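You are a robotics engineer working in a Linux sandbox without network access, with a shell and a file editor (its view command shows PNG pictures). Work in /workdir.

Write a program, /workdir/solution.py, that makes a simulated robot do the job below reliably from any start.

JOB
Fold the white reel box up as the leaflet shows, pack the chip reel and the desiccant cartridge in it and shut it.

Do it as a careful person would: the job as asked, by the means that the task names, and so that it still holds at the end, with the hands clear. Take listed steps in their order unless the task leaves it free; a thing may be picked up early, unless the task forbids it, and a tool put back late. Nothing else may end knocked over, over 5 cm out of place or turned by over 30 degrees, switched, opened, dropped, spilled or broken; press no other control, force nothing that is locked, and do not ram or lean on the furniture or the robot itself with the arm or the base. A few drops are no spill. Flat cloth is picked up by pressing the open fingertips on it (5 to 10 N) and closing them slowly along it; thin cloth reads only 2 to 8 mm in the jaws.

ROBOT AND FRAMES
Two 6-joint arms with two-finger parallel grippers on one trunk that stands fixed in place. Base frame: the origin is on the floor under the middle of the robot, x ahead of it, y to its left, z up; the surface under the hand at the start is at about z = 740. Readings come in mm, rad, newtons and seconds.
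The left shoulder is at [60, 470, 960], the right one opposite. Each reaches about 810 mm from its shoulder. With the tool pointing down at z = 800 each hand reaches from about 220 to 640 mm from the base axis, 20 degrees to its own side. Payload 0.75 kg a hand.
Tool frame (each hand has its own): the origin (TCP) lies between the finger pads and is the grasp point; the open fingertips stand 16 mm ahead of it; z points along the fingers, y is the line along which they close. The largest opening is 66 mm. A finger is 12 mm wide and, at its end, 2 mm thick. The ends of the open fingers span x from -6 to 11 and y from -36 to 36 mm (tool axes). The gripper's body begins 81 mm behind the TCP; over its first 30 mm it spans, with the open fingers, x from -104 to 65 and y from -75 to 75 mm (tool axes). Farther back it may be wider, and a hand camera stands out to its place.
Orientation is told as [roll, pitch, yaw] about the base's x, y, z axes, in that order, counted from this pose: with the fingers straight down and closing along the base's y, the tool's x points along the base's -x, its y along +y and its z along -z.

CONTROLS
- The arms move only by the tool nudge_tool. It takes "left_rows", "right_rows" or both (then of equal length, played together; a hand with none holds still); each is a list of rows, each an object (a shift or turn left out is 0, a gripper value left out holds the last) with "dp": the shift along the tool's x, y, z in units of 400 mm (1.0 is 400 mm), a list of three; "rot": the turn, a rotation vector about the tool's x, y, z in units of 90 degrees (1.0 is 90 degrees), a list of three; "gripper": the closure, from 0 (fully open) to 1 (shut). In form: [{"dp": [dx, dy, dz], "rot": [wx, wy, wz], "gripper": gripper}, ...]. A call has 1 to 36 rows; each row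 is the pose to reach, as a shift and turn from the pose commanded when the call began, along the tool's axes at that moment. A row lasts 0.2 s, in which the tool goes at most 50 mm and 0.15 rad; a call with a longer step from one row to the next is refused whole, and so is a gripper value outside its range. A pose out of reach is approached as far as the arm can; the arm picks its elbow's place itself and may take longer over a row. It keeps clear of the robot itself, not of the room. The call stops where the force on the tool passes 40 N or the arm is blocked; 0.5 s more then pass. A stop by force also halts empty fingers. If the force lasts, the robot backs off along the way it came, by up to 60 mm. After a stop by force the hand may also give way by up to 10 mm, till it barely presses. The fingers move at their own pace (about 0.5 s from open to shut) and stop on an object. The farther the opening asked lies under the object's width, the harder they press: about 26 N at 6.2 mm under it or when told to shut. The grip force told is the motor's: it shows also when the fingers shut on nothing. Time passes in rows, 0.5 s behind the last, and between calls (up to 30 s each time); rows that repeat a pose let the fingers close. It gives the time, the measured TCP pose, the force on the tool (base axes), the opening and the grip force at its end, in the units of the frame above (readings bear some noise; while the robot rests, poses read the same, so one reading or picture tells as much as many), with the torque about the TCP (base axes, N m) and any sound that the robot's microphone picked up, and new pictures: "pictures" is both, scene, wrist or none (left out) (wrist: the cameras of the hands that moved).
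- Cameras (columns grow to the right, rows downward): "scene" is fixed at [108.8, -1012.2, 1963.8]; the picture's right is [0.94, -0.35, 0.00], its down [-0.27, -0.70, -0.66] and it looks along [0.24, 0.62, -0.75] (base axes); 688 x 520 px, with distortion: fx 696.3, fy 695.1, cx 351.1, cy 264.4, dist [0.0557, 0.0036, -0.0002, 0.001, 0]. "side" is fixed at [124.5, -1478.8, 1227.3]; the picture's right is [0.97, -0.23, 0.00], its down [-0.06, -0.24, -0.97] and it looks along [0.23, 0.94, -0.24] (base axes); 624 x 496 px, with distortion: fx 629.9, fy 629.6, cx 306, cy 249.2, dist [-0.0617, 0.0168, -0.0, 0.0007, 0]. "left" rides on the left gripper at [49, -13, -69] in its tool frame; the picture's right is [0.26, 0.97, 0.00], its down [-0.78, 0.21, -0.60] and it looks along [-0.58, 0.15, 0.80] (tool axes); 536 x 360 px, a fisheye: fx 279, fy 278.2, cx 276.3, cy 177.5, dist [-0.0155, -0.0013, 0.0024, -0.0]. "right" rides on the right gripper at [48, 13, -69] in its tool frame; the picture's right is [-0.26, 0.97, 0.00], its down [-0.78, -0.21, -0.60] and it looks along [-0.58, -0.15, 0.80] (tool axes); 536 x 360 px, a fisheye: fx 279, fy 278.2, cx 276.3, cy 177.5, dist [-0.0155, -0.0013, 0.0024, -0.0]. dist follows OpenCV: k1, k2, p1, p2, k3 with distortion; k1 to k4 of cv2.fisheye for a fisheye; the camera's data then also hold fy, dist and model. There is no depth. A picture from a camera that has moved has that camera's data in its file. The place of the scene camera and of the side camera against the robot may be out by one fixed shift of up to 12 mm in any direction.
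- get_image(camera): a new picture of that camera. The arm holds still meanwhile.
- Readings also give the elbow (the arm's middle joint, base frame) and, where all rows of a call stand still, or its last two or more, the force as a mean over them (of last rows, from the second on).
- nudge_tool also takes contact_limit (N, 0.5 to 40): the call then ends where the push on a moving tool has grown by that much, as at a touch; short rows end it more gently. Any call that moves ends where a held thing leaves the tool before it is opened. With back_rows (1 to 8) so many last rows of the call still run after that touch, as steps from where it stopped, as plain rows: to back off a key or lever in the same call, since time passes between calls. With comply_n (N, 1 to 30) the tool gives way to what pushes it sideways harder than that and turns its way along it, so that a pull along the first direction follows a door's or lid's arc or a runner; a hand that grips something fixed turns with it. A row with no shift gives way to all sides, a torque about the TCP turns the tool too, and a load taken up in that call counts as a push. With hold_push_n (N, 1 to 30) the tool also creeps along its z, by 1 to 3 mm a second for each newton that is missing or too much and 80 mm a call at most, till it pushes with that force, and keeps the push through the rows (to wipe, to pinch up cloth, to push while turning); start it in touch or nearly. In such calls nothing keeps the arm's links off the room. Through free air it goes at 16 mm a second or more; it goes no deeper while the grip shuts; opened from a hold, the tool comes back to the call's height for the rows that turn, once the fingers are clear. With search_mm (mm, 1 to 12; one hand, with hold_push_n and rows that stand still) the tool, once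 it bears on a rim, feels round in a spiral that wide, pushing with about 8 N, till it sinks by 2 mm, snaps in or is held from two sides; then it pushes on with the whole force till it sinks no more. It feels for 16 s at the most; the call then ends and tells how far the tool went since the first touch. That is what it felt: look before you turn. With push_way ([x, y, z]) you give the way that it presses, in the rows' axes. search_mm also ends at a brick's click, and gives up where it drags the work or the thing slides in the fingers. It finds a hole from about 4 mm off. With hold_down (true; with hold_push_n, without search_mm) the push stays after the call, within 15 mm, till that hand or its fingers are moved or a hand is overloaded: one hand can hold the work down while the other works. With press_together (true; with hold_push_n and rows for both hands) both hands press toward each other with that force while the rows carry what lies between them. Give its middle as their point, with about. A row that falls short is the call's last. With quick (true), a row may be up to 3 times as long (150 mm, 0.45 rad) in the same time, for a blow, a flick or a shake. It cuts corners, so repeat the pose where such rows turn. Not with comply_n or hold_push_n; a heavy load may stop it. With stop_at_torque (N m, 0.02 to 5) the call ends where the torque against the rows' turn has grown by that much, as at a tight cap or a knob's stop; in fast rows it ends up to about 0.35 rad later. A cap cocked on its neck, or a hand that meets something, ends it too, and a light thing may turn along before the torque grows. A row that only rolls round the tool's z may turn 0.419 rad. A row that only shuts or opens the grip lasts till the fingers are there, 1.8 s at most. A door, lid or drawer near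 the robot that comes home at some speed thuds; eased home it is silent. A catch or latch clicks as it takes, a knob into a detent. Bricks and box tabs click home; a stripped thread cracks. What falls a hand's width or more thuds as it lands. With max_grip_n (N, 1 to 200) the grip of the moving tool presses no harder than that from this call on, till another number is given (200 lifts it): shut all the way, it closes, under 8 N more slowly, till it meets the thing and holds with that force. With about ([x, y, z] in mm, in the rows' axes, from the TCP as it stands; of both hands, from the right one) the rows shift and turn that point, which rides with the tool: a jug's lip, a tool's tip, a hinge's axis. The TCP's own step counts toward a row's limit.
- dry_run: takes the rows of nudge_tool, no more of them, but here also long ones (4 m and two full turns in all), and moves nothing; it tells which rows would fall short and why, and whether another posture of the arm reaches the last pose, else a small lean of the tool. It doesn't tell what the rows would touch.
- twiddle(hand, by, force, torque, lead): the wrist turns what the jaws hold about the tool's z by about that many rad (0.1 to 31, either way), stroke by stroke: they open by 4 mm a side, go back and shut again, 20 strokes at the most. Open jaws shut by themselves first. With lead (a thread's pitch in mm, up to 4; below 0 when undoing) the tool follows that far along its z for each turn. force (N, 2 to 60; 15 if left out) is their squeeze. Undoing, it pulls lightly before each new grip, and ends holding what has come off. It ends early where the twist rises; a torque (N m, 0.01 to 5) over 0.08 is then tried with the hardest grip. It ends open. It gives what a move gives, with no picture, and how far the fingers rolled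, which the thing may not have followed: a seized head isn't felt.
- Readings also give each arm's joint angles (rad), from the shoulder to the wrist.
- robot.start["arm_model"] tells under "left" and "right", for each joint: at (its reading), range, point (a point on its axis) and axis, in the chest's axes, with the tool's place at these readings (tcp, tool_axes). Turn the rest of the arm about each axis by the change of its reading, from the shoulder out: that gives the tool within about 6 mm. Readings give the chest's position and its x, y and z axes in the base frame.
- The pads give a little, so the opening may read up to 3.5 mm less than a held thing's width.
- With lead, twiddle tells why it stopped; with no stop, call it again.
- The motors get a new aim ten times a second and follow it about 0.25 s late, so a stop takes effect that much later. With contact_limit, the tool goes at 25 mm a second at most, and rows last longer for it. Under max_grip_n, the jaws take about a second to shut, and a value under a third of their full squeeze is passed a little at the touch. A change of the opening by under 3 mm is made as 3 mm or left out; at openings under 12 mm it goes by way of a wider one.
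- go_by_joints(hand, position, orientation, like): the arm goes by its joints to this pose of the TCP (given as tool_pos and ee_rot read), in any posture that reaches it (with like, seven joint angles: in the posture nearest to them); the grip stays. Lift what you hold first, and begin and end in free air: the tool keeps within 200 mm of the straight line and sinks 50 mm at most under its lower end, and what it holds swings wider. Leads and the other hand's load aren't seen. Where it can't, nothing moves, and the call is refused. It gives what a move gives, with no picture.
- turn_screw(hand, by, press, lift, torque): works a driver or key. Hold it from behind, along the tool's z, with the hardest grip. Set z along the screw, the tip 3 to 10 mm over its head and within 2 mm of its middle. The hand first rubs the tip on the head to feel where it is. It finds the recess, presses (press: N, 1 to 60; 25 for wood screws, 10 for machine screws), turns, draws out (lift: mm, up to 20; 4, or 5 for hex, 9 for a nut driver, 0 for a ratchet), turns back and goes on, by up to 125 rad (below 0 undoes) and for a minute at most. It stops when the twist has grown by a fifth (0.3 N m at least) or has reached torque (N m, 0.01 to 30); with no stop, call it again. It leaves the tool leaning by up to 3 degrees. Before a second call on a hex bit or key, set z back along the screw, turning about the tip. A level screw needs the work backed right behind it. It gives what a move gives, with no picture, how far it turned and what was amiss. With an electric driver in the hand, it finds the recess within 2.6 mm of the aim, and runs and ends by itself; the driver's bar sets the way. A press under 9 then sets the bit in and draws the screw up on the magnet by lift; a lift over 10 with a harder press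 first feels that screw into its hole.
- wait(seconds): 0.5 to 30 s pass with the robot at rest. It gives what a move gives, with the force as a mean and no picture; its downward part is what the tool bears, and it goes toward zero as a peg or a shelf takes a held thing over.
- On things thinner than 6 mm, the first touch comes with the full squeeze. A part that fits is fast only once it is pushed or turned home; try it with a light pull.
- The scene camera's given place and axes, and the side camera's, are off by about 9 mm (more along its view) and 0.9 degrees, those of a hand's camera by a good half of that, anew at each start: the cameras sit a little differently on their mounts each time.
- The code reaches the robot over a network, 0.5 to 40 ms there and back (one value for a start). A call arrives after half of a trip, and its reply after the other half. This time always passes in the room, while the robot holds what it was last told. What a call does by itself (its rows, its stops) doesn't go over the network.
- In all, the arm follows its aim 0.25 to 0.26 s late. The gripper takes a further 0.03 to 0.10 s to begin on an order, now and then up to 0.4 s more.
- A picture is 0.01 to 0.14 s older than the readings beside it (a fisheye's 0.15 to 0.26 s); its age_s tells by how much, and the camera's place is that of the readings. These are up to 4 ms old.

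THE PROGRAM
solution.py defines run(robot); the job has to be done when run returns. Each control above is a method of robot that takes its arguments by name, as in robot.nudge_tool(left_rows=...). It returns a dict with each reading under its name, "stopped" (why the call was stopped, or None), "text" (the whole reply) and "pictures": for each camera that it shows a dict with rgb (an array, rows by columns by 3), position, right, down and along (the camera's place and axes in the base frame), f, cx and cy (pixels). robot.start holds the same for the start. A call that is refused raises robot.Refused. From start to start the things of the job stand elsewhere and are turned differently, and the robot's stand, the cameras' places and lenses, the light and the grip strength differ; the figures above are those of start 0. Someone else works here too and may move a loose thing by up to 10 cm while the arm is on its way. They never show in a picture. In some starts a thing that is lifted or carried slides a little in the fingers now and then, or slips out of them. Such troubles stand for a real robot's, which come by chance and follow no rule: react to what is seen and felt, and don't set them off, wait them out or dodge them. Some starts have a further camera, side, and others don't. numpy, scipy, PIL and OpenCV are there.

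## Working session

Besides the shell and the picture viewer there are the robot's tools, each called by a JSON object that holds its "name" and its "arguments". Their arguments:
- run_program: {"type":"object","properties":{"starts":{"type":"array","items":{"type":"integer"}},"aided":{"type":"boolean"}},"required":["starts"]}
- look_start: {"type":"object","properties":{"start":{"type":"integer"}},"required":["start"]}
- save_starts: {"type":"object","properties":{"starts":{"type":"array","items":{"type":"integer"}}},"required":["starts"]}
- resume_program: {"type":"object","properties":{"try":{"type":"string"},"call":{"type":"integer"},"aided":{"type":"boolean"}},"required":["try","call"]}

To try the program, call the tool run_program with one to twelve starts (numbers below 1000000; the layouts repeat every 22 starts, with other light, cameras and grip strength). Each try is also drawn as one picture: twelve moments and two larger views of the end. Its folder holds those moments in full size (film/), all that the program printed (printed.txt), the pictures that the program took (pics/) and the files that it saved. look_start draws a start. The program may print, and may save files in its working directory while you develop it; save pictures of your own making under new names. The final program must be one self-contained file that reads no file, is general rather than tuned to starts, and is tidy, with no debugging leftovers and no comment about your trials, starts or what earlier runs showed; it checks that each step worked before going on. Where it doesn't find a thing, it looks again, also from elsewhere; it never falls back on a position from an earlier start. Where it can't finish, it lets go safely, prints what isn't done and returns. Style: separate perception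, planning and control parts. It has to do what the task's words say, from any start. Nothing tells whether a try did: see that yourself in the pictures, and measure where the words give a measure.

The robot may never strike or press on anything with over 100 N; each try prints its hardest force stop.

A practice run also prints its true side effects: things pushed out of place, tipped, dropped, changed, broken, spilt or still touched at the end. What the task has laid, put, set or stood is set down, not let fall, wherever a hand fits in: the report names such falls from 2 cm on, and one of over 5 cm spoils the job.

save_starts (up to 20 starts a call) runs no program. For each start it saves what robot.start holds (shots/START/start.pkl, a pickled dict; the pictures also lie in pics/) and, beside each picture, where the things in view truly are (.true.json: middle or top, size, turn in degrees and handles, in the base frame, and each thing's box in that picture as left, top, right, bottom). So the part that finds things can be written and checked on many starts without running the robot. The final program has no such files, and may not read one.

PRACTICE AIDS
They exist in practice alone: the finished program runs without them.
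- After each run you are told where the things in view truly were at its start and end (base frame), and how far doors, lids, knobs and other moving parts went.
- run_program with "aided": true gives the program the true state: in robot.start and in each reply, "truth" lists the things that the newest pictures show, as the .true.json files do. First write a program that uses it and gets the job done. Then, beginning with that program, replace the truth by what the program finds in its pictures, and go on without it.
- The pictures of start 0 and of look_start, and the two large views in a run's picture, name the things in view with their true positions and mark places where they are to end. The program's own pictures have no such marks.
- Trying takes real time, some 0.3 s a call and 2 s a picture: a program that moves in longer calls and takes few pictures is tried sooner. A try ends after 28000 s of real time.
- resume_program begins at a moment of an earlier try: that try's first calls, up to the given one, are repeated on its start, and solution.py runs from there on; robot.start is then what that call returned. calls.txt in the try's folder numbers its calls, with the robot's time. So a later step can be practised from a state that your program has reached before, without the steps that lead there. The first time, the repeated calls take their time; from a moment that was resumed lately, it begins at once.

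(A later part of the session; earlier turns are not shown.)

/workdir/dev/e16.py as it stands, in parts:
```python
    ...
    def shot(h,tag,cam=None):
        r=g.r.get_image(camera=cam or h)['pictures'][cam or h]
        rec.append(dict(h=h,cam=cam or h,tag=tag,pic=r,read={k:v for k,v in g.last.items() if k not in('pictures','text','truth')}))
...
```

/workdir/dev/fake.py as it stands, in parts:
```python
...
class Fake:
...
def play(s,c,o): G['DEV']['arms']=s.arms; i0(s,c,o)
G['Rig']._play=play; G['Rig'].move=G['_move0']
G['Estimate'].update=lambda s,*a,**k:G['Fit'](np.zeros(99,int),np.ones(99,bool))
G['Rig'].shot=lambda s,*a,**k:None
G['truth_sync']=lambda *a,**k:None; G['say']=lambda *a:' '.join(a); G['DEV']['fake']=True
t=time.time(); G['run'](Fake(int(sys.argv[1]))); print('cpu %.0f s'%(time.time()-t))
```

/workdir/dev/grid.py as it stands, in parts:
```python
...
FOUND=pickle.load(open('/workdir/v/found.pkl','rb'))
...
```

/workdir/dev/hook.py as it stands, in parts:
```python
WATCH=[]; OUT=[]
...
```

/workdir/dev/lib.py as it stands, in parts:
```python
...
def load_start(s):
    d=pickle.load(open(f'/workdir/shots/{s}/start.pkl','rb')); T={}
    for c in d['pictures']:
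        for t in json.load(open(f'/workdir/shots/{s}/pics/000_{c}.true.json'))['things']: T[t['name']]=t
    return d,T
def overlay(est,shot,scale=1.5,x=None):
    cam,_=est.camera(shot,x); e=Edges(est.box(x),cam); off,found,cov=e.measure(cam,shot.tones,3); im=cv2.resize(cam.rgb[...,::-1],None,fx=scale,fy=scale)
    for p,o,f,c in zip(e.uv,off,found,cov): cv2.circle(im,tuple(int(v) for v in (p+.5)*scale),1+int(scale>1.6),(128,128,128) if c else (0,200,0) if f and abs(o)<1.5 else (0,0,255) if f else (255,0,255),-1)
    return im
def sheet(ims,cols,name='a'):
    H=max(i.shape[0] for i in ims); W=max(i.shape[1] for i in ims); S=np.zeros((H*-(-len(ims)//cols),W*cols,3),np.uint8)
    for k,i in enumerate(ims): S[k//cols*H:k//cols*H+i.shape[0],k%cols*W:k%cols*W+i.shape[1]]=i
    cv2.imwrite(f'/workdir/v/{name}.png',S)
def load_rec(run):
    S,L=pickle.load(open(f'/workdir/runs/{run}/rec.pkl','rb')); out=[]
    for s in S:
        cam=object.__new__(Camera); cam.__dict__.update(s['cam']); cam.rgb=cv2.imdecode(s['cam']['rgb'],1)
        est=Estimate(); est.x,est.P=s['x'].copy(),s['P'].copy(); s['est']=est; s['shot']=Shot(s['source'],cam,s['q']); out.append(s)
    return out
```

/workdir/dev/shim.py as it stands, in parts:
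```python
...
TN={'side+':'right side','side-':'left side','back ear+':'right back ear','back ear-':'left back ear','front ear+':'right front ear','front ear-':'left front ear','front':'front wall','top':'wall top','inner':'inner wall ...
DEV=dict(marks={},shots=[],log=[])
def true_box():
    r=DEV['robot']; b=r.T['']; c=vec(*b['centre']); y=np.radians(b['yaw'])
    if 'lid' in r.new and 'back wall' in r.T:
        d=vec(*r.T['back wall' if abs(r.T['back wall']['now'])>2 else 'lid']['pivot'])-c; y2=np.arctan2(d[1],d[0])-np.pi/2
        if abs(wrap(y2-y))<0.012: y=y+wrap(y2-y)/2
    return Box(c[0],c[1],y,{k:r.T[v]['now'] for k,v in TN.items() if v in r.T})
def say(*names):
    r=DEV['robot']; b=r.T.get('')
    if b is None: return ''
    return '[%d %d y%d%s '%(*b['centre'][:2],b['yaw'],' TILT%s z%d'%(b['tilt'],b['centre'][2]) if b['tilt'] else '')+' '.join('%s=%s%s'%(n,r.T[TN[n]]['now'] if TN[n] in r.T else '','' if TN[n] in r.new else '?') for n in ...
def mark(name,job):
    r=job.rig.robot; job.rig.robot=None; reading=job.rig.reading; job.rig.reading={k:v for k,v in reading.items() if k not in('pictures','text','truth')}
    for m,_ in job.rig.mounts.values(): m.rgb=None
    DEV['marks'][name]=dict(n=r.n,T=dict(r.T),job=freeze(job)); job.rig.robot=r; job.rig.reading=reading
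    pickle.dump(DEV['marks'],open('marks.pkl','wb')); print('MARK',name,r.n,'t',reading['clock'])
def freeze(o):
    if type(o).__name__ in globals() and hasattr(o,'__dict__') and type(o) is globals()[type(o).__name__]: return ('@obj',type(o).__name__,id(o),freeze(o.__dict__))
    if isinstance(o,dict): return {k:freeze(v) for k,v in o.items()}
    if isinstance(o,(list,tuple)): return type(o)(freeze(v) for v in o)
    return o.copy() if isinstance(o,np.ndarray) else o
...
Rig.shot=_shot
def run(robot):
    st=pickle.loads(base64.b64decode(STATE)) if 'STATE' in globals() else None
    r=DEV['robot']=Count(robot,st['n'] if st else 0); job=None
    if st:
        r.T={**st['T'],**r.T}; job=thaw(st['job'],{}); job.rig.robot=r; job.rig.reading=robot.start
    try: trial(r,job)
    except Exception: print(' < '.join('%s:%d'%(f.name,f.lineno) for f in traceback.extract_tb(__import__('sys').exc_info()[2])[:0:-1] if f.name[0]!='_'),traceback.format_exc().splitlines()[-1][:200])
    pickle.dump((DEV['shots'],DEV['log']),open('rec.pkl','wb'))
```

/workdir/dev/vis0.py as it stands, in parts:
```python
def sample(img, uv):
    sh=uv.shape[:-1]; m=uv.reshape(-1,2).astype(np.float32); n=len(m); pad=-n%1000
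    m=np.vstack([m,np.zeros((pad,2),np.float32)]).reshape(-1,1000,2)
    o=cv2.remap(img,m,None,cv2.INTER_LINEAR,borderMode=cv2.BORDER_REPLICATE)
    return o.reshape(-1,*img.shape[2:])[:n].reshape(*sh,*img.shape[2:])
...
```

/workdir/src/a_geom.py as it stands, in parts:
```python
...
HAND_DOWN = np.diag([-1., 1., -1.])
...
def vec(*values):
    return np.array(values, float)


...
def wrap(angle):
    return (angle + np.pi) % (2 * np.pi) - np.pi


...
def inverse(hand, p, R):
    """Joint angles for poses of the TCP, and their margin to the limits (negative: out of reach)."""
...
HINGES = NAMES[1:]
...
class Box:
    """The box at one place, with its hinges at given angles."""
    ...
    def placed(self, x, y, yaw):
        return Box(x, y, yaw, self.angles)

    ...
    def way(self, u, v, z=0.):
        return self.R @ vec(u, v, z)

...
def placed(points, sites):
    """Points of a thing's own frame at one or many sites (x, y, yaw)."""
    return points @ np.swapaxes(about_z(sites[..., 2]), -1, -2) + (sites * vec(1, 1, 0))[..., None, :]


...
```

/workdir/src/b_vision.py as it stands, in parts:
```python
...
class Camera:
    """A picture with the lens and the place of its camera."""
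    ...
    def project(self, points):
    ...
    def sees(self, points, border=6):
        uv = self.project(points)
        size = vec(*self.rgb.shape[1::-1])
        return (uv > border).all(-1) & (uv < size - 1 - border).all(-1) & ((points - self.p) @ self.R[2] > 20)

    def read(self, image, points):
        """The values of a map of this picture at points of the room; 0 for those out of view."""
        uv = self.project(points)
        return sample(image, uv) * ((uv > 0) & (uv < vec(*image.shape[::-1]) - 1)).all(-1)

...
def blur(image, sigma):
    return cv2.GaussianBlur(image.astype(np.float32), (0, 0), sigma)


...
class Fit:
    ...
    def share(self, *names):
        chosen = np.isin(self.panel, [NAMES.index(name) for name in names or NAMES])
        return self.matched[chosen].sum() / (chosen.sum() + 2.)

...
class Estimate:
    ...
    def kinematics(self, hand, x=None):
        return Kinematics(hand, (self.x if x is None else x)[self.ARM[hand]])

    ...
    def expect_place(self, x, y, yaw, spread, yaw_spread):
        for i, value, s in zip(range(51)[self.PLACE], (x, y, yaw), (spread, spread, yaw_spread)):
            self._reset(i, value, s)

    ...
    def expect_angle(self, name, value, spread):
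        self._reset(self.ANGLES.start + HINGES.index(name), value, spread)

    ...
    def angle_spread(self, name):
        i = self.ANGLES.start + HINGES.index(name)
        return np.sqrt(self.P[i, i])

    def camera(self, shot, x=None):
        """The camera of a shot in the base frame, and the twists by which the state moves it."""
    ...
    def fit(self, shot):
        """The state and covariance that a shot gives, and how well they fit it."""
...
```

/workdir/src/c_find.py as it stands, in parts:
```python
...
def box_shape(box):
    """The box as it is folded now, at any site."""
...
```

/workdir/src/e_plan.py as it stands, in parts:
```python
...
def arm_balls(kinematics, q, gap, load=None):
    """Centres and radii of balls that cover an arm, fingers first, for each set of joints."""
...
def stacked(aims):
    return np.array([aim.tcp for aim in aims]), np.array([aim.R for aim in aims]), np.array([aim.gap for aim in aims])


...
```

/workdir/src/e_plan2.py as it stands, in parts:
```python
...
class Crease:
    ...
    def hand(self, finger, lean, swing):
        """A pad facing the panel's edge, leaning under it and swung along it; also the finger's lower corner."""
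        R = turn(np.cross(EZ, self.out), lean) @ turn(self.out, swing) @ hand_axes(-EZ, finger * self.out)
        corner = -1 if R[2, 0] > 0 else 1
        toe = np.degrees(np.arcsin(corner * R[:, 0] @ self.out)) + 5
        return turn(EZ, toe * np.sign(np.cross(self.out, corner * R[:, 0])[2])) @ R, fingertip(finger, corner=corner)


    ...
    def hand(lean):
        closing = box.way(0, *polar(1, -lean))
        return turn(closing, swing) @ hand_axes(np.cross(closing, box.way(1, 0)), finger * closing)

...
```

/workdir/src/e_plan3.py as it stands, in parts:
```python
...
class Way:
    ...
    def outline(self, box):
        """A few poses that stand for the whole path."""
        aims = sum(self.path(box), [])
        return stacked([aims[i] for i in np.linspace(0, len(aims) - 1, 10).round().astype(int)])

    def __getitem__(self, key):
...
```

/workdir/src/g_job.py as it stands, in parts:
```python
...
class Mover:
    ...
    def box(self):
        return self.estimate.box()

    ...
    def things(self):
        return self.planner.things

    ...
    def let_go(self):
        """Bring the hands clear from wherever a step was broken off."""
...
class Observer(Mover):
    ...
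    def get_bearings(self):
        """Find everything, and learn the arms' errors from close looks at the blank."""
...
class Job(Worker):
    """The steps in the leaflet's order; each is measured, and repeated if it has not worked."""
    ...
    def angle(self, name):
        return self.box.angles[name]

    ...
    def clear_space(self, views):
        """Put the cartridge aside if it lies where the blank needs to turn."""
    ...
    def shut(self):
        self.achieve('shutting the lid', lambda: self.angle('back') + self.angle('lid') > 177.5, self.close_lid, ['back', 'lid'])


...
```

```bash
cd /workdir && mkdir -p dev/old && mv dev/an*.py dev/e[0-9]*.py dev/w[0-9].py dev/x[12].py dev/{base,col,d1,ears,feas,first,geo1,hook,lay,model,mot,p0,pre,shut,sides,steps,t,t1,tv,vis0}.py dev/old/ && cat > dev/whole.py <<'EOF'
import time
OUT=[]; WATCH=[]; SYNC=globals().get('SYNC',True)
def log(*a):
    print(*a,*OUT,file=open('log.txt','a')); OUT.clear()
def aided(): return '' in DEV['robot'].T and not DEV.get('fake')
def place_err(job):
    if not aided(): return ''
    t=true_box(); e=job.box; return 'E(%.0f,%.0f,%.1f)'%(*(e.origin-t.origin)[:2],np.degrees(wrap(e.yaw-t.yaw)))
def angles(job,names):
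    r=DEV['robot']; return ' '.join('%s=%.0f~%.0f/%s%s'%(n,job.angle(n),job.estimate.angle_spread(n),r.T[TN[n]]['now'] if TN[n] in r.T else '','' if TN[n] in r.new else '?') for n in names)
def wrapped(cls,name):
    def deco(f):
        old=getattr(cls,name); setattr(cls,name,lambda s,*a,**k:f(old,s,*a,**k))
    return deco
@wrapped(Count,'note')
def _(old,s,r):
    t=r.get('text','') if hasattr(r,'get') else ''
    for m in re.findall(r'click|thud|crack|out of reach|held thing',t): OUT.append('<%s>'%m)
    if hasattr(r,'get') and r.get('stopped') and 'held' not in r['stopped']: OUT.append('<STOP %s>'%r['stopped'][:50])
    return old(s,r)
@wrapped(Estimate,'update')
def _(old,s,shot,*a,**k):
    f=old(s,shot,*a,**k)
    if s is DEV['job'].estimate and shot is not None: OUT.append('%s%d:%s'%(shot.source[0],len(DEV['shots'])-1,'%.2f'%f.share() if f else 'X'))
    return f
@wrapped(Worker,'begin')
def _(old,s,step,*a,**k):
    p,st=old(s,step,*a,**k); OUT.append('{%.2f %s %s %s}'%(p.ease,p.hand[0],''.join('%s%s'%(k[0],v) for k,v in p.way.path.keywords.items() if k in('along','finger','swing','lean','heading')),place_err(s))); return p,st
def skill(name):
    @wrapped(Worker,name)
    def _(old,s,*a,**k):
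        r=DEV['robot']; top=not DEV.get('depth'); DEV['depth']=DEV.get('depth',0)+1
        if OUT: log('  ')
        if top and name!='lay': mark(str(r.n),s)
        head='#%d t%.0f %s %s'%(r.n,s.rig.reading['clock'],name,' '.join(str(x) if not isinstance(x,float) else '%.0f'%x for x in a if isinstance(x,(str,int,float))))
        if name in('carry','drag'): head+=' to %.0f %.0f %.0f'%(*a[-1][:2],np.degrees(a[-1][2]))
        try: return old(s,*a,**k)
        except Exception as e: OUT.append('!!%s'%e); raise
        finally: DEV['depth']-=1; log(head)
for n in 'carry drag roll tilt fold turn_ear curl tuck raise_lid take lay close_lid'.split(): skill(n)
@wrapped(Observer,'inspect')
def _(old,s,*names):
    try: return old(s,*names)
    finally:
        line='   => '+angles(s,names)+' '+place_err(s)+say()
        if aided():
            t=true_box(); r=DEV['robot']
            for n in HINGES:
                d=abs(t.angles[n]-s.angle(n))
                if TN[n] in r.new and d>(4 if n in names else 6):
                    line+=' OFF %s %.0f/%.0f'%(n,s.angle(n),t.angles[n])
                    if SYNC: s.estimate.expect_angle(n,t.angles[n],2)
            if SYNC and (np.linalg.norm(t.origin-s.box.origin)>15 or abs(wrap(t.yaw-s.box.yaw))>.06): line+=' OFF place'; s.estimate.expect_place(*t.origin[:2],s.box.yaw+wrap(t.yaw-s.box.yaw),4,.02)
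        log(line)
@wrapped(Observer,'get_bearings')
def _(old,s):
    v=old(s); T=DEV['robot'].T; log('bearings',place_err(s),say(),'edge',s.planner.edge*vec(1,100))
    for n,k in(('reel','chip reel'),('cartridge','desiccant cartridge'),('leaflet','box leaflet')):
        log('  ',n,s.things[n]*vec(1,1,57.3),*((T[k]['centre'],T[k]['yaw']) if k in T else ()))
    return v
def steps_of(job):
    return list(job.steps().values())
def trial(robot,job):
    job=DEV['job']=job or Job(robot); t=time.process_time()
    try:
        for DEV['step'],step in list(enumerate(steps_of(job)))[DEV.get('step',0):globals().get('LAST',99)]: step()
    finally: log('END #%d t%.0f cpu%.0f'%(robot.n,job.rig.reading['clock'],time.process_time()-t),angles(job,HINGES)); print('step',DEV['step'])
EOF
python3 - <<'EOF'
import re
p='/workdir/dev/shim.py'; s=open(p).read()
s=s.replace("dict(n=r.n,T=dict(r.T),job=freeze(job))","dict(n=r.n,T=dict(r.T),job=freeze(job),step=DEV.get('step',0))")
s=s.replace("; print('MARK',name,r.n,'t',reading['clock'])","")
s=s.replace("job.rig.reading=robot.start\n","job.rig.reading=robot.start; DEV['step']=st['step']\n")
open(p,'w').write(s)
p='/workdir/src/g_job.py'; s=open(p).read()
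old=s[s.index("def run(robot):"):]
new='''def run(robot):
    job = Job(robot)
    for done, step in enumerate(job.steps().values()):
        try:
            step()
        except (Failure, robot.Refused) as trouble:
            print(f'Stopped, since {trouble}. Not done: {", ".join(list(job.steps())[done:])}.')
            with suppress(Failure, robot.Refused):
                job.let_go()
            return
    print('The box is folded, packed and shut.')
'''
s=s.replace("\n\n"+old,'''
    def steps(self):
        return {'find the things': lambda: self.clear_space(self.get_bearings()), 'fold the sides up': self.fold_sides,
                'fold the ears in': self.fold_ears, 'roll the front wall in': self.fold_front, 'fold the lid': self.fold_lid,
                'pack the reel': partial(self.pack, 'reel'), 'pack the cartridge': partial(self.pack, 'cartridge'), 'shut the box': self.shut}


'''+new)
open(p,'w').write(s)
p='/workdir/dev/fake.py'; s=open(p).read()
s=s[:s.index("G['Rig']._play=play")]+'''G['Rig']._play=play
G['Estimate'].update=lambda s,*a,**k:G['Fit'](np.zeros(99,int),np.ones(99,bool))
K=int(sys.argv[1]); FOUND=pickle.load(open('/workdir/v/found.pkl','rb')); vec=G['vec']
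G['Rig'].shot=lambda s,*a,**k:None
O=G['Observer']; O.views=lambda s,shots:[None]*len(shots)
def locate(est,*a): est.expect_place(*G['true_box']().site,1,.01); return True
G['locate_box']=locate
def find_thing(v,n):
    if n=='leaflet': return FOUND[K%22]['leaflet'],np.ones(3)
    t=G['DEV']['robot'].T[{'reel':'chip reel','cartridge':'desiccant cartridge'}[n]]; return vec(*t['centre'][:2],np.radians(t['yaw'])),np.ones(3)
G['find_thing']=find_thing; G['find_table_edge']=lambda v:FOUND[K%22]['edge']; G['bare_mat']=lambda v,p:np.ones(p.shape[:-1],bool)
G['fit_site']=lambda v,sh,site,sp:(site,np.ones(len(v))); G['Worker'].holds=lambda *a:True
G['say']=lambda *a:' '.join(a); G['DEV']['fake']=True
exec(open('/workdir/dev/fake2.py').read())
open('log.txt','w'); t=time.time(); G['run'](Fake(K)); print('cpu %.0f s'%(time.time()-t))
'''
open(p,'w').write(s)
EOF
: > dev/fake2.py; python3 -c "
import pickle; F=pickle.load(open('v/found.pkl','rb')); print(F[0])"; cat dev/grid.py | head -12; dev/mk whole && python3 dev/fake.py 17 && cut -c1-150 /tmp/log.txt | grep -v '=>'
```

```text
{'reel': array([ 5.33990616e+02, -3.68530842e+02,  2.36766212e-01]), 'cartridge': array([6.49576362e+02, 1.07707724e+02, 1.10353665e-01]), 'leaflet': array([ 7.28468802e+02, -3.39666699e+01,  2.24275366e-01]), 'edge': array([2.20000000e+02, 1.66533454e-16])}
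import os; os.environ['OMP_NUM_THREADS']=os.environ['OPENBLAS_NUM_THREADS']='1'
exec(open('/workdir/dev/lib.py').read())
FOUND=pickle.load(open('/workdir/v/found.pkl','rb'))
def layout(n):
    _,T=load_start(n); pl=Planner(Estimate()); f=lambda t:vec(*t['centre'][:2],np.radians(t['yaw']))
    pl.things.update(reel=f(T['chip reel']),cartridge=f(T['desiccant cartridge']),leaflet=FOUND[n]['leaflet']); pl.edge=FOUND[n]['edge']
    return pl,Box(*f(T['white reel box']))
def chain(box):
    a,b=('side+','side-') if np.cos(box.yaw)>0 else ('side-','side+')
    S=[('r',roll_step(a),{a:9}),('f',fold_step(a,148),{a:90}),('t',tilt_step(b),{b:9}),('f',fold_step(b,148),{b:90})]
    S+=[('e',ear_step(n),{n:85}) for n in HINGES if 'ear' in n]
    S+=[('T',tilt_step('front'),{'front':9}),('c',front_step(curl_path,-2),{'front':48,'top':38,'inner':2}),('k',front_step(tuck_path,3),{'front':90,'top':82,'inner':97})]
rolling the front wall in: the left hand cannot reach
step 7
achieve:2288 < shut:2359 < trial:2505 sol.Failure: shutting the lid did not work
cpu 10 s
bearings   edge [268.   1.]
   reel [ 626. -257.   32.] [626.0, -257.0, 835.0] 32.0
   cartridge [373. 518. 145.] [373.0, 518.0, 748.0] 145.0
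   leaflet [754.9 106.9  -6.3]
#25 t97 roll side+ {0.48 l a40f1s-12 }
#42 t142 fold side+ 148 16 {0.81 r a-85f1s24l8 }
#58 t193 tilt side- {0.55 r a-70f-1s15 }
#72 t230 carry  to 428 -10 -12 {0.94 r a-60f1s20 }
#72 t230 fold side- 148 16 {0.53 l a85f1s0l14 }
#91 t295 turn_ear back ear+ 140 {0.86 l h315l20f-1 }
#107 t346 turn_ear back ear- 140 {1.00 l h0l0f-1 }
#123 t397 turn_ear front ear+ 140 {0.95 r h0l0f1 }
#139 t446 turn_ear front ear- 140 {1.00 r h0l0f-1 }
#155 t496 tilt front {0.50 l a60f1s15 } !!the left hand cannot reach
#170 t532 carry  to 392 -35 -19 {1.00 l a0f1s0 }
#170 t532 curl  {0.58 r f-1s-24 }
#187 t596 tuck  {0.60 r f1s12 }
#201 t642 tilt wing+ {0.33 r a-20f1s0 }
#215 t679 carry  to 387 -130 -4 {0.98 r a0f-1s0 }
#215 t679 fold wing+ 142 12 {0.64 l a280f-1s-24l8 }
#233 t738 tilt wing- {0.62 r a-20f-1s0 }
#247 t777 fold wing- 142 12 {0.26 l a280f-1s0l8 }
#262 t819 tilt flap {0.58 r a0f-1s0 }
#276 t859 fold flap 118 0 {0.76 l a0f1s12l14 }
#290 t901 raise_lid  {0.31 l a0f1s0 }
#308 t961 take reel
#311 t968 lay right reel
#317 t982 carry  to 400 -10 -0 {0.98 r a0f-1s0 }
#320 t993 take cartridge
#323 t1003 lay left cartridge
#327 t1018 close_lid  {0.69 r l26 }
#348 t1075 close_lid  {0.43 r l36 }
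#369 t1129 close_lid  {0.43 r l36 }
#390 t1184 close_lid  {0.43 r l36 }
#411 t1239 close_lid  {0.43 r l36 }
END #432 t1293 cpu10 side+=92~11/0.0 side-=92~11/0.0 back ear+=84~10/0.0 back ear-=84~10/0.0 front ear+=84~10/? front ear-=84~10/-0.0 front=90~2/-0.0 
```

```bash
cd /workdir && python3 - <<'EOF'
p='/workdir/src/e_plan3.py'; s=open(p).read()
s=s.replace('''        aims = sum(self.path(box), [])
        return stacked([aims[i] for i in np.linspace(0, len(aims) - 1, 10).round().astype(int)])
''','''        return stacked([aim for stage in self.path(box) for aim in stage[::-3][::-1]])
''')
open(p,'w').write(s)
EOF
sed -i 's/ear_step(n)/ear_step(n,140)/' dev/grid.py
echo "LAST=2" > dev/two.py; dev/mk "two whole" && python3 dev/fake.py 0 && cut -c1-150 /tmp/log.txt | grep -v '=>'
```

```text
step 1
cpu 11 s
bearings   edge [220.   0.]
   reel [ 527. -387.   13.] [527.0, -387.0, 835.0] 13.0
   cartridge [558. 379.  62.] [558.0, 379.0, 748.0] 62.0
   leaflet [728.5 -34.   12.9]
#23 t82 take cartridge
#26 t89 lay left cartridge
#30 t100 drag  to 428 -10 9
#30 t100 roll side+ {0.30 r a40f-1s0 }
#56 t166 fold side+ 148 16 {0.31 l a85f1s-24l8 }
#72 t213 tilt side- {0.58 l a70f1s-15 }
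#86 t254 carry  to 410 -10 17 {0.71 l a60f-1s-20 }
#86 t254 fold side- 148 16 {0.51 r a-85f-1s12l14 }
END #105 t315 cpu11 side+=92~10/0.0 side-=92~10/0.0 back ear+=0~0/0.0 back ear-=0~0/0.0 front ear+=0~0/? front ear-=0~0/0.0 front=0~0/-0.0 top=0~0/? i
```

{"name": "run_program", "arguments": {"starts": [0], "aided": true}}

```text
start 0: the program ran to its end; ended at 332 s after 133 calls; force stops 1, the hardest at 40 N; side effects: ship box is still touched; picture: runs/083_start0/film.png
truly, at the start (base frame, mm): white reel box middle [437.0, -51.0, 741.0], turned 13.0 degrees; chip reel middle [527.0, -387.0, 835.0], turned 13.0 degrees; white reel box inside top [436.0, -50.0, 743.0], turned 13.0 degrees; desiccant cartridge middle [558.0, 379.0, 748.0], turned 62.0 degrees; white reel box back wall middle [406.0, 82.0, 741.0], turned to -0.0 degrees (shut 90.0, open 0.0); white reel box left back ear middle [277.0, 52.0, 741.0], turned to 0.0 degrees (shut 90.0, open 0.0); white reel box lid middle [376.0, 211.0, 741.0], turned to 0.0 degrees (shut 90.0, open 0.0); white reel box left lid wing middle [256.0, 187.0, 741.0], turned to 0.0 degrees (shut 90.0, open 0.0); white reel box right back ear middle [535.0, 112.0, 741.0], turned to 0.0 degrees (shut 90.0, open 0.0); white reel box right lid wing middle [494.0, 242.0, 741.0], turned to 0.0 degrees (shut 90.0, open 0.0); white reel box left side middle [308.0, -81.0, 741.0], turned to 0.0 degrees (shut 90.0, open 0.0); white reel box lid flap middle [347.0, 335.0, 741.0], turned to 0.0 degrees (shut 90.0, open 0.0); white reel box right side middle [566.0, -22.0, 741.0], turned to 0.0 degrees (shut 90.0, open 0.0); white reel box front wall middle [468.0, -185.0, 741.0], turned to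 -0.0 degrees (shut 90.0, open 0.0); white reel box left front ear middle [339.0, -215.0, 741.0], turned to 0.0 degrees (shut 90.0, open 0.0)
truly, at the end (base frame, mm): white reel box middle [413.0, -13.0, 741.0], turned 11.0 degrees; chip reel middle [527.0, -387.0, 835.0], turned 13.0 degrees; white reel box inside top [413.0, -11.0, 743.0], turned 11.0 degrees; desiccant cartridge middle [558.0, 379.0, 748.0], turned 62.0 degrees; white reel box front wall middle [438.0, -148.0, 742.0], turned to 0.2 degrees (shut 90.0, open 0.0); white reel box left front ear middle [326.0, -168.0, 767.0], turned to -13.3 degrees (shut 90.0, open 0.0); white reel box left side middle [307.0, -33.0, 767.0], turned to 87.7 degrees (shut 90.0, open 0.0); white reel box wall top middle [443.0, -176.0, 742.0], turned to -0.0 degrees (shut 90.0, open 0.0); white reel box inner wall middle [449.0, -204.0, 742.0], turned to -0.0 degrees (shut 90.0, open 0.0); white reel box right side middle [518.0, 6.0, 767.0], turned to 89.6 degrees (shut 90.0, open 0.0); white reel box right front ear middle [559.0, -120.0, 767.0], turned to -36.5 degrees (shut 90.0, open 0.0); white reel box back wall middle [388.0, 122.0, 742.0], turned to 0.0 degrees (shut 90.0, open 0.0); white reel box left back ear middle [276.0, 100.0, 767.0], turned to -13.3 degrees (shut 90.0, open 0.0); white reel box right back ear middle [509.0, 139.0, 767.0], turned to -33.8 degrees (shut 90.0, open 0.0); box leaflet middle [727.0, -68.0, 873.0], turned -83.0 degrees; reel holder middle [526.0, -388.0, 761.0], turned -77.0 degrees
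truly, parts that move: white reel box back wall turns from 90 (shut) to 0 (open) degrees: -0 at the start, -0 to 10.3 on the way, 0 at the end; white reel box left back ear turns from 90 (shut) to 0 (open) degrees: 0 at the start, -27.9 to 0.1 on the way, -13.3 at the end; white reel box lid turns from 90 (shut) to 0 (open) degrees: 0 at the start, 0 to 4.1 on the way, -0 at the end; white reel box left lid wing turns from 90 (shut) to 0 (open) degrees: 0 at the start, 0 to 1.4 on the way, 1.4 at the end; white reel box right back ear turns from 90 (shut) to 0 (open) degrees: 0 at the start, -60.7 to 0.2 on the way, -33.8 at the end; white reel box right lid wing turns from 90 (shut) to 0 (open) degrees: 0 at the start, 0 to 3 on the way, 1.3 at the end; white reel box left side turns from 90 (shut) to 0 (open) degrees: 0 at the start, 0 to 146.8 on the way, 87.7 at the end; white reel box lid flap turns from 90 (shut) to 0 (open) degrees: 0 at the start, 0 to 0.1 on the way, 0.1 at the end
folding side-: stopped in row 11 (right hand): the force on the tool passed its limit at 40 N (the readings are from after the stop); the commanded pose is now the measured one
step 1
call:68 < call:2388 < synchronise:1796 < let_go:1959 < achieve:2292 < stand_up:2310 < fold_sides:2323 < trial:2505 Refused: it found no way there; nothing moved
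```

```bash
cd /workdir && cat runs/083_start0/log.txt; cat > dev/ov.py <<'EOF'
# usage: ov.py RUN "i j k" [scale] [cols] : shots with the estimate after each
exec(open('/workdir/dev/lib.py').read())
run=glob.glob('/workdir/runs/%s*'%sys.argv[1])[0].split('/')[-1]; I=[int(i) for i in sys.argv[2].split()]; S=load_rec(run,I); ims=[]
for i in I:
    s=S[i]; x,P,f=s['est'].fit(s['shot']); im=overlay(s['est'],s['shot'],float(sys.argv[3]) if len(sys.argv)>3 else 1,x)
    cv2.putText(im,'%d #%d %.2f'%(i,s['n'],f.share()),(5,20),0,.6,(0,255,255),2); ims.append(im)
sheet(ims,int(sys.argv[4]) if len(sys.argv)>4 else 3)
EOF
python3 - <<'EOF'
p='/workdir/dev/lib.py'; s=open(p).read()
s=s.replace("def load_rec(run):","def load_rec(run,only=None):").replace("    for s in S:\n","    for i,s in enumerate(S):\n        if only is not None and i not in only: out.append(s); continue\n")
open(p,'w').write(s)
EOF
```

```text
bearings E(-1,0,-0.1) [437 -51 y13 ] edge [212.   0.] l9:0.98 l10:0.95 l11:0.98 l12:0.90 r13:0.89 r14:0.95 r15:0.98 r16:0.95
   reel [ 527.2 -387.7  194.1] [527.0, -387.0, 835.0] 13.0
   cartridge [ 685.5 -268.1    0.2] [558.0, 379.0, 748.0] 62.0
   leaflet [727.9 -69.9   7.2] [727.0, -68.0, 873.0] -83.0
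#39 t88 roll side+ r17:0.98 r18:0.98 {0.59 r a40f-1s0 E(-1,-0,0.1)}
   => side+=8~1/8.2? E(-0,1,0.2)[436 -49 y12 ] l19:0.95 s20:0.97
#58 t126 fold side+ 148 16 l21:0.95 l22:0.94 {0.26 l a85f-1s-24l8 E(-0,1,0.2)}
   => side+=81~0/85.9? E(-0,0,-0.2)[437 -47 y14 ] OFF back ear+ 0/-9 r23:0.89 s24:0.89
#78 t187 fold side+ 155 16 l25:0.84 l26:0.83 {0.86 l a85f-1s-24l14 E(0,1,-0.3)}
   => side+=95~0/93.7? E(-0,-0,-0.3)[437 -47 y14 ] OFF back ear+ -9/-34 l27:0.82 s28:0.86
#98 t243 tilt side- l29:0.92 l30:0.93 {0.27 l a70f1s-15 E(-1,-0,-0.7)}
   => side-=10~1/10.1 E(-0,0,-0.0)[437 -46 y14 ] l31:0.77 s32:0.82
#114 t276 carry  to 410 -10 9 l33:0.72 {0.51 l a60f-1s-20 E(-0,0,-0.0)} l34:X s35:0.80
#114 t276 fold side- 148 16 r36:0.88 r37:0.87 {0.16 r a-85f1s0l8 E(-1,1,-0.5)} <STOP stopped in row 11 (right hand): the force on the t> !!stopped in row 11 (right hand): the force on the tool passed its limit at 40 N (the readings are from after the stop); the commanded pose is now the measured one
END #133 t332 cpu17 side+=95~0/89.6 side-=92~10/87.7 back ear+=-35~1/-33.8 back ear-=0~0/-13.3 front ear+=0~0/-36.5 front ear-=0~0/-13.3 front=-0~0/0.2 top=-0~0/-0.0 inner=-0~0/-0.0 back=0~0/0.0 lid=0~0/-0.0? wing+=0~0/1.3? wing-=0~0/1.4? flap=-0~0/0.1?
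```

View /workdir/runs/083_start0/film.png

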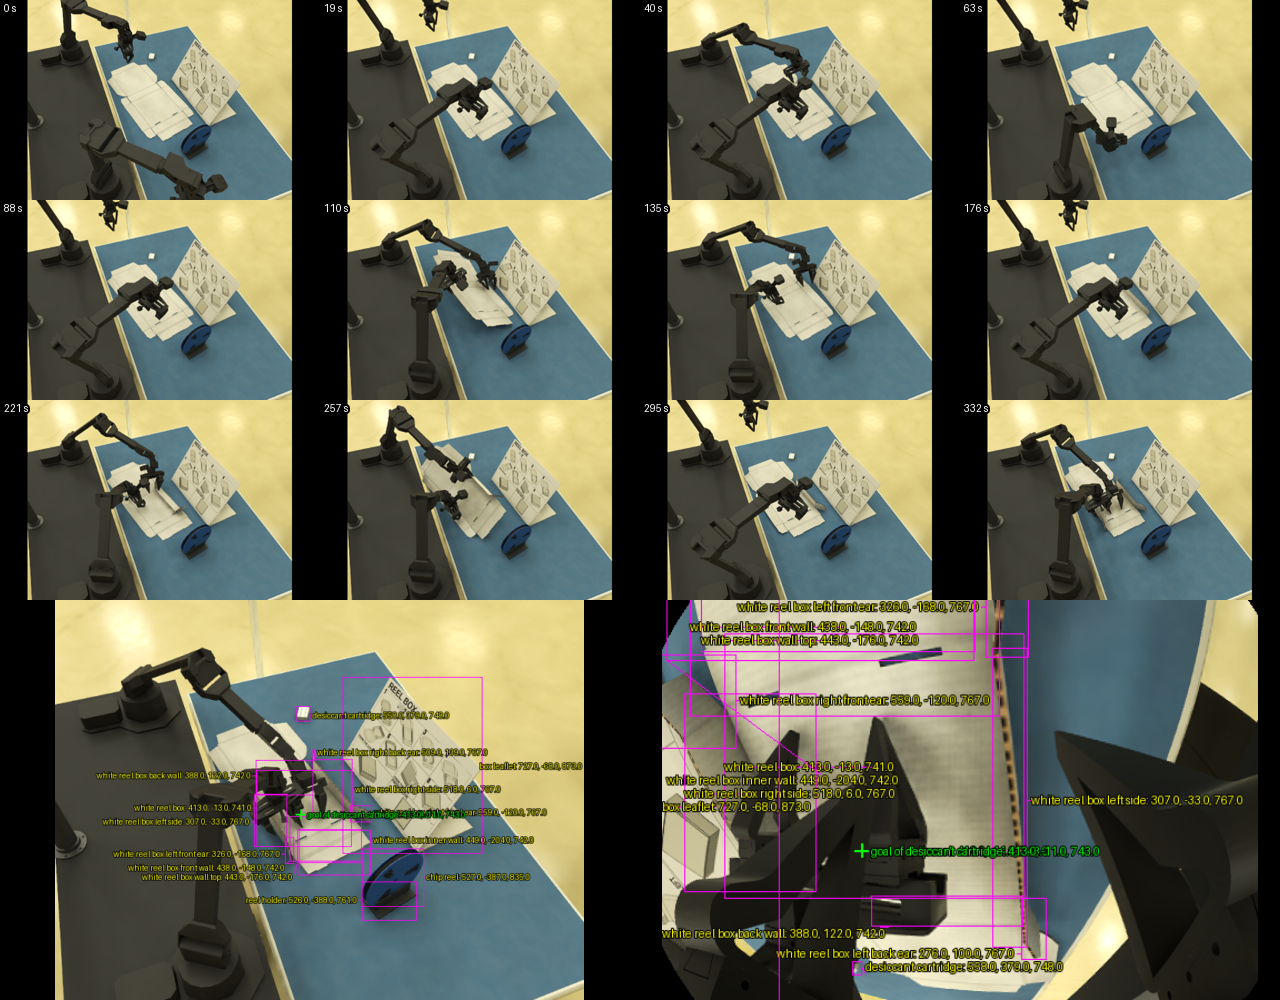

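```bash
cd /workdir && grep -A22 '^#132 ' runs/083_start0/texts.txt | cut -c1-200 | head -24; grep -A22 '^#131 ' runs/083_start0/texts.txt | grep -E 'right_(tool|ft|joint)|left_ft'; python3 dev/ov.py 083 "19 23 27 31 34 37" 1.2 2
```

```text
#132 nudge_tool {'right_rows': 11}
clock: 332.2
left_tool_pos: [425.0, -78.6, 762.2]
left_ee_rot: [0.04, -0.811, -1.475]
left_ft_force: [4.5, -4.1, -1.1]
left_moment: [0.05, 0.1, -0.13]
left_gripper_width: 65.9
left_gripper_force: 0.0
left_joint angles: [0.869, 1.002, 0.0, 1.178, 1.063, 0.45, -1.456]
left_elbow: [243.9, 253.1, 1071.0]
right_tool_pos: [330.2, -111.8, 812.0]
right_ee_rot: [-0.073, 0.033, 1.81]
right_ft_force: [1.4, 1.0, 2.5]
right_moment: [-0.23, 0.09, -0.02]
right_gripper_width: 65.9
right_gripper_force: 0.0
right_joint angles: [0.956, 0.522, 0.0, 1.688, -0.094, 0.901, -0.798]
right_elbow: [176.0, -304.9, 1189.9]
right joints allow a turn about the tool's z of: [3.84, -2.269]
chest position: [-0.1, -0.1, 960.0]
chest axes: [[1.0, 0.0, 0.0], [0.0, 1.0, 0.0], [0.0, 0.0, 1.0]]
stops so far: 1, the hardest at 40 N
stopped in row 11 (right hand): the force on the tool passed its limit at 40 N (the readings are 
left_ft_force: [1.4, 0.8, 18.2]
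right_tool_pos: [382.1, -90.4, 784.7]
right_ft_force: [-11.2, -2.0, 11.6]
right_joint angles: [0.888, 0.672, 0.0, 1.522, -0.073, 0.846, -0.859]
```

View /workdir/v/a.png

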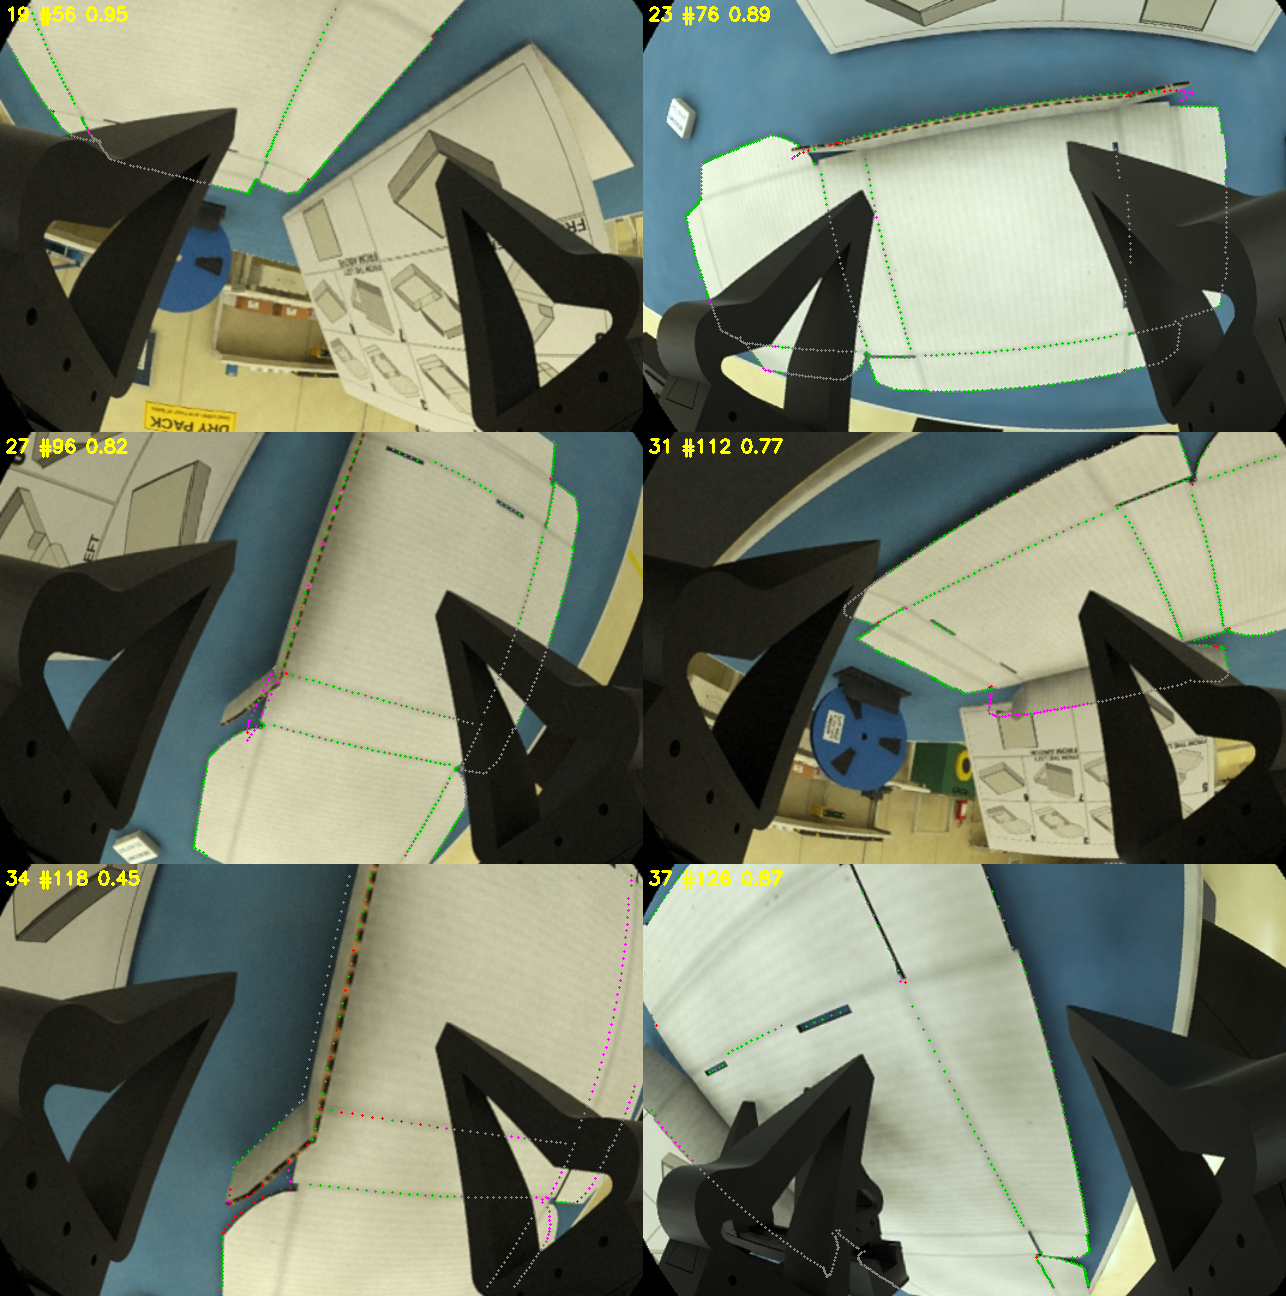

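```bash
cd /workdir && cat > /tmp/a.py <<'EOF'
exec(open('/workdir/dev/lib.py').read())
S=load_rec('083_start0'); est=S[17]['est']; ims=[]
for i,s in enumerate(S):
    cam=est.camera(s['shot'])[0]; p=vec(558,379,757)
    if cam.sees(p) and (i<9 or i in(23,27)):
        u,v=cam.project(p).astype(int); t=s['shot'].tones; c=lambda im:cv2.resize(cv2.getRectSubPix(im,(64,64),(int(u),int(v))),None,fx=3,fy=3,interpolation=0)
        ims.append(np.vstack([c(np.ascontiguousarray(cam.rgb[...,::-1])),c(np.dstack([(t.card*127+128).astype(np.uint8)]*3))])); print(i,cam.rgb[v-2:v+3,u-2:u+3].mean((0,1)))
sheet(ims,7)
ql=vec(.869,1.002,1.178,1.063,.45,-1.456); qr=vec(.956,.522,1.688,-.094,.901,-.798)
for h,p,e in(('left',[425.0,-78.6,762.2],[0.04,-0.811,-1.475]),('right',[330.2,-111.8,812.0],[-0.073,0.033,1.81])):
    R=Rotation.from_euler('xyz',e).as_matrix()@HAND_DOWN; globals()['q'+h[0]]=inverse(h,vec(*p),R)[0]; globals()['R'+h[0]]=R
for dz in(0,15,30):
  qr=inverse('right',vec(330.2,-111.8,812+dz),Rr)[0]
  a,ra=arm_balls(est.kinematics('left'),ql,66); b,rb=arm_balls(est.kinematics('right'),qr,66)
  D=np.linalg.norm(a[:,None]-b,axis=2)-ra[:,None]-rb; print(dz,[(divmod(int(k),len(rb)),D.flat[k].round()) for k in np.argsort(D.ravel())[:4]])
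EOF
python3 /tmp/a.py; ls runs/083_start0/film
```

```text
0 [120.2 120.8 101.6]
2 [236.6 241.1 223.5]
3 [30.  29.8 22.6]
6 [52.5 55.1 45.7]
7 [234.9 251.  241.9]
8 [250.5 249.5 228.4]
23 [236.7 249.3 243.1]
27 [243.6 244.2 207.9]
0 [((17, 11), np.float64(4.0)), ((17, 12), np.float64(8.0)), ((17, 10), np.float64(11.0)), ((10, 8), np.float64(21.0))]
15 [((17, 11), np.float64(4.0)), ((17, 10), np.float64(6.0)), ((17, 12), np.float64(14.0)), ((17, 9), np.float64(24.0))]
30 [((17, 10), np.float64(5.0)), ((17, 11), np.float64(8.0)), ((17, 9), np.float64(18.0)), ((17, 12), np.float64(23.0))]
00_0s.png
01_19s.png
02_40s.png
03_63s.png
04_88s.png
05_110s.png
06_135s.png
07_176s.png
08_221s.png
09_257s.png
10_295s.png
11_332s.png
```

View /workdir/v/a.png

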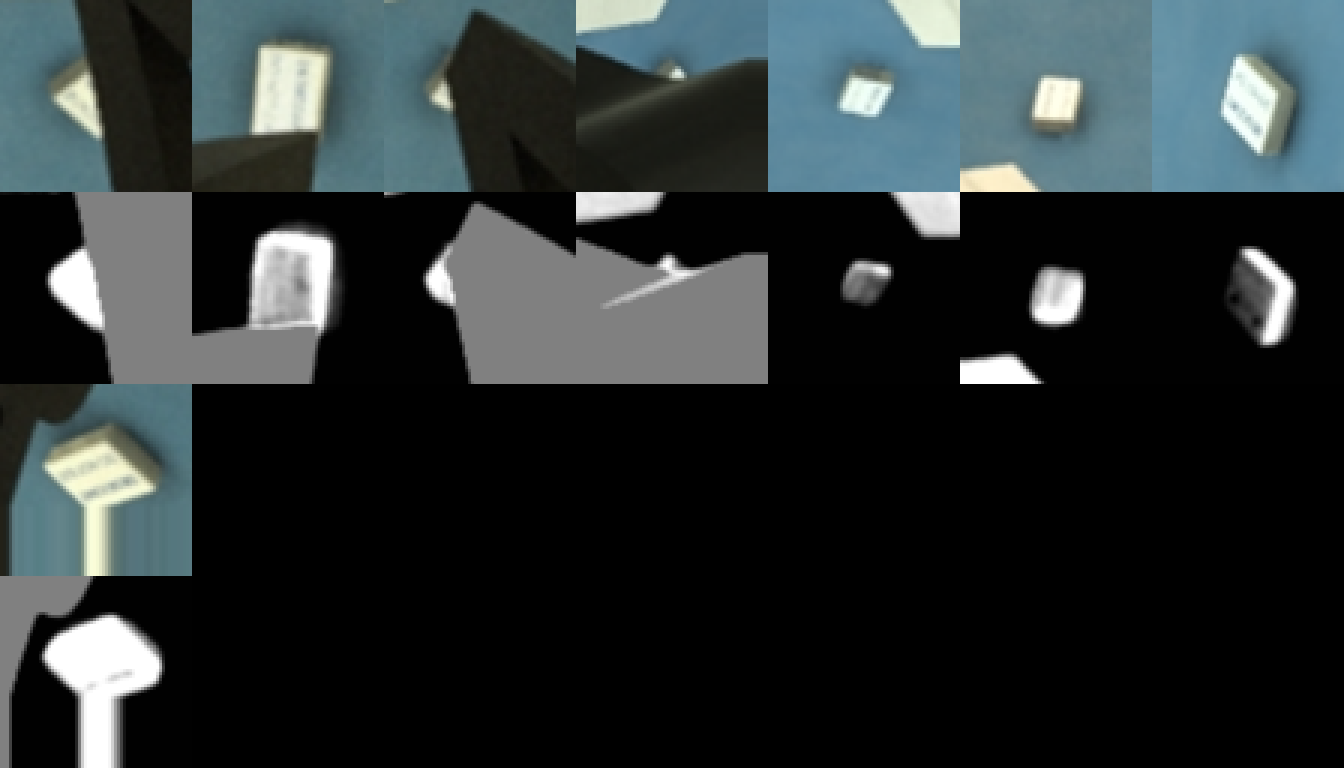

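```bash
cd /workdir && cat > /tmp/a.py <<'EOF'
exec(open('/workdir/dev/lib.py').read())
M=[];C=[];RB=[]
for n in range(40):
    d,T=load_start(n); t=T['white reel box']; b=Box(*t['centre'][:2],np.radians(t['yaw'])); sh=box_shape(b)
    for c in('scene','left'):
        cam=Camera(d['pictures'][c]); rgb=blur(cam.rgb,1)
        for L,P in((C,sh.core),(M,sh.halo)):
            p=placed(np.array(P),b.site); p=p[cam.sees(p)&(p[:,0]>340)]; v=sample(rgb,cam.project(p)); v=v[v.max(1)>75]
            if len(v)>3: v=np.median(v,0); L.append((np.log((v[2]+4)/(v[0]+4)),np.log((v[2]+4)/(v[1]+4)),v.min(),v.max(),n))
        if c=='left': v=rgb[300:350,10:60].mean((0,1)); RB.append((np.log((v[2]+4)/(v[0]+4)),np.log((v[2]+4)/(v[1]+4)),v.min(),v.max(),n))
np.set_printoptions(precision=2)
for L in(C,M,RB): print(np.percentile(np.array(L)[:,:4],[0,3,10,50,90,97,100],axis=0).T)
EOF
python3 /tmp/a.py
```

```text
[[ -0.36  -0.31  -0.27  -0.2   -0.16  -0.12  -0.04]
 [ -0.24  -0.23  -0.21  -0.17  -0.14  -0.12  -0.11]
 [120.52 129.58 143.86 163.93 191.   195.02 216.83]
 [164.3  172.22 179.87 203.   228.81 240.67 254.53]]
[[ -0.27  -0.15   0.22   0.39   0.45   0.46   0.53]
 [ -0.21  -0.14   0.01   0.09   0.12   0.14   0.16]
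 [ 56.67  60.71  64.48  77.55  93.61 144.79 191.49]
 [ 80.94  90.2   96.6  114.12 140.19 173.95 225.6 ]]
[[-0.61 -0.58 -0.57 -0.46 -0.37 -0.33 -0.3 ]
 [-0.47 -0.46 -0.43 -0.38 -0.3  -0.27 -0.25]
 [ 5.42  5.77  7.82 10.98 14.47 26.16 43.36]
 [10.22 11.84 15.77 19.23 25.97 38.61 63.13]]
```

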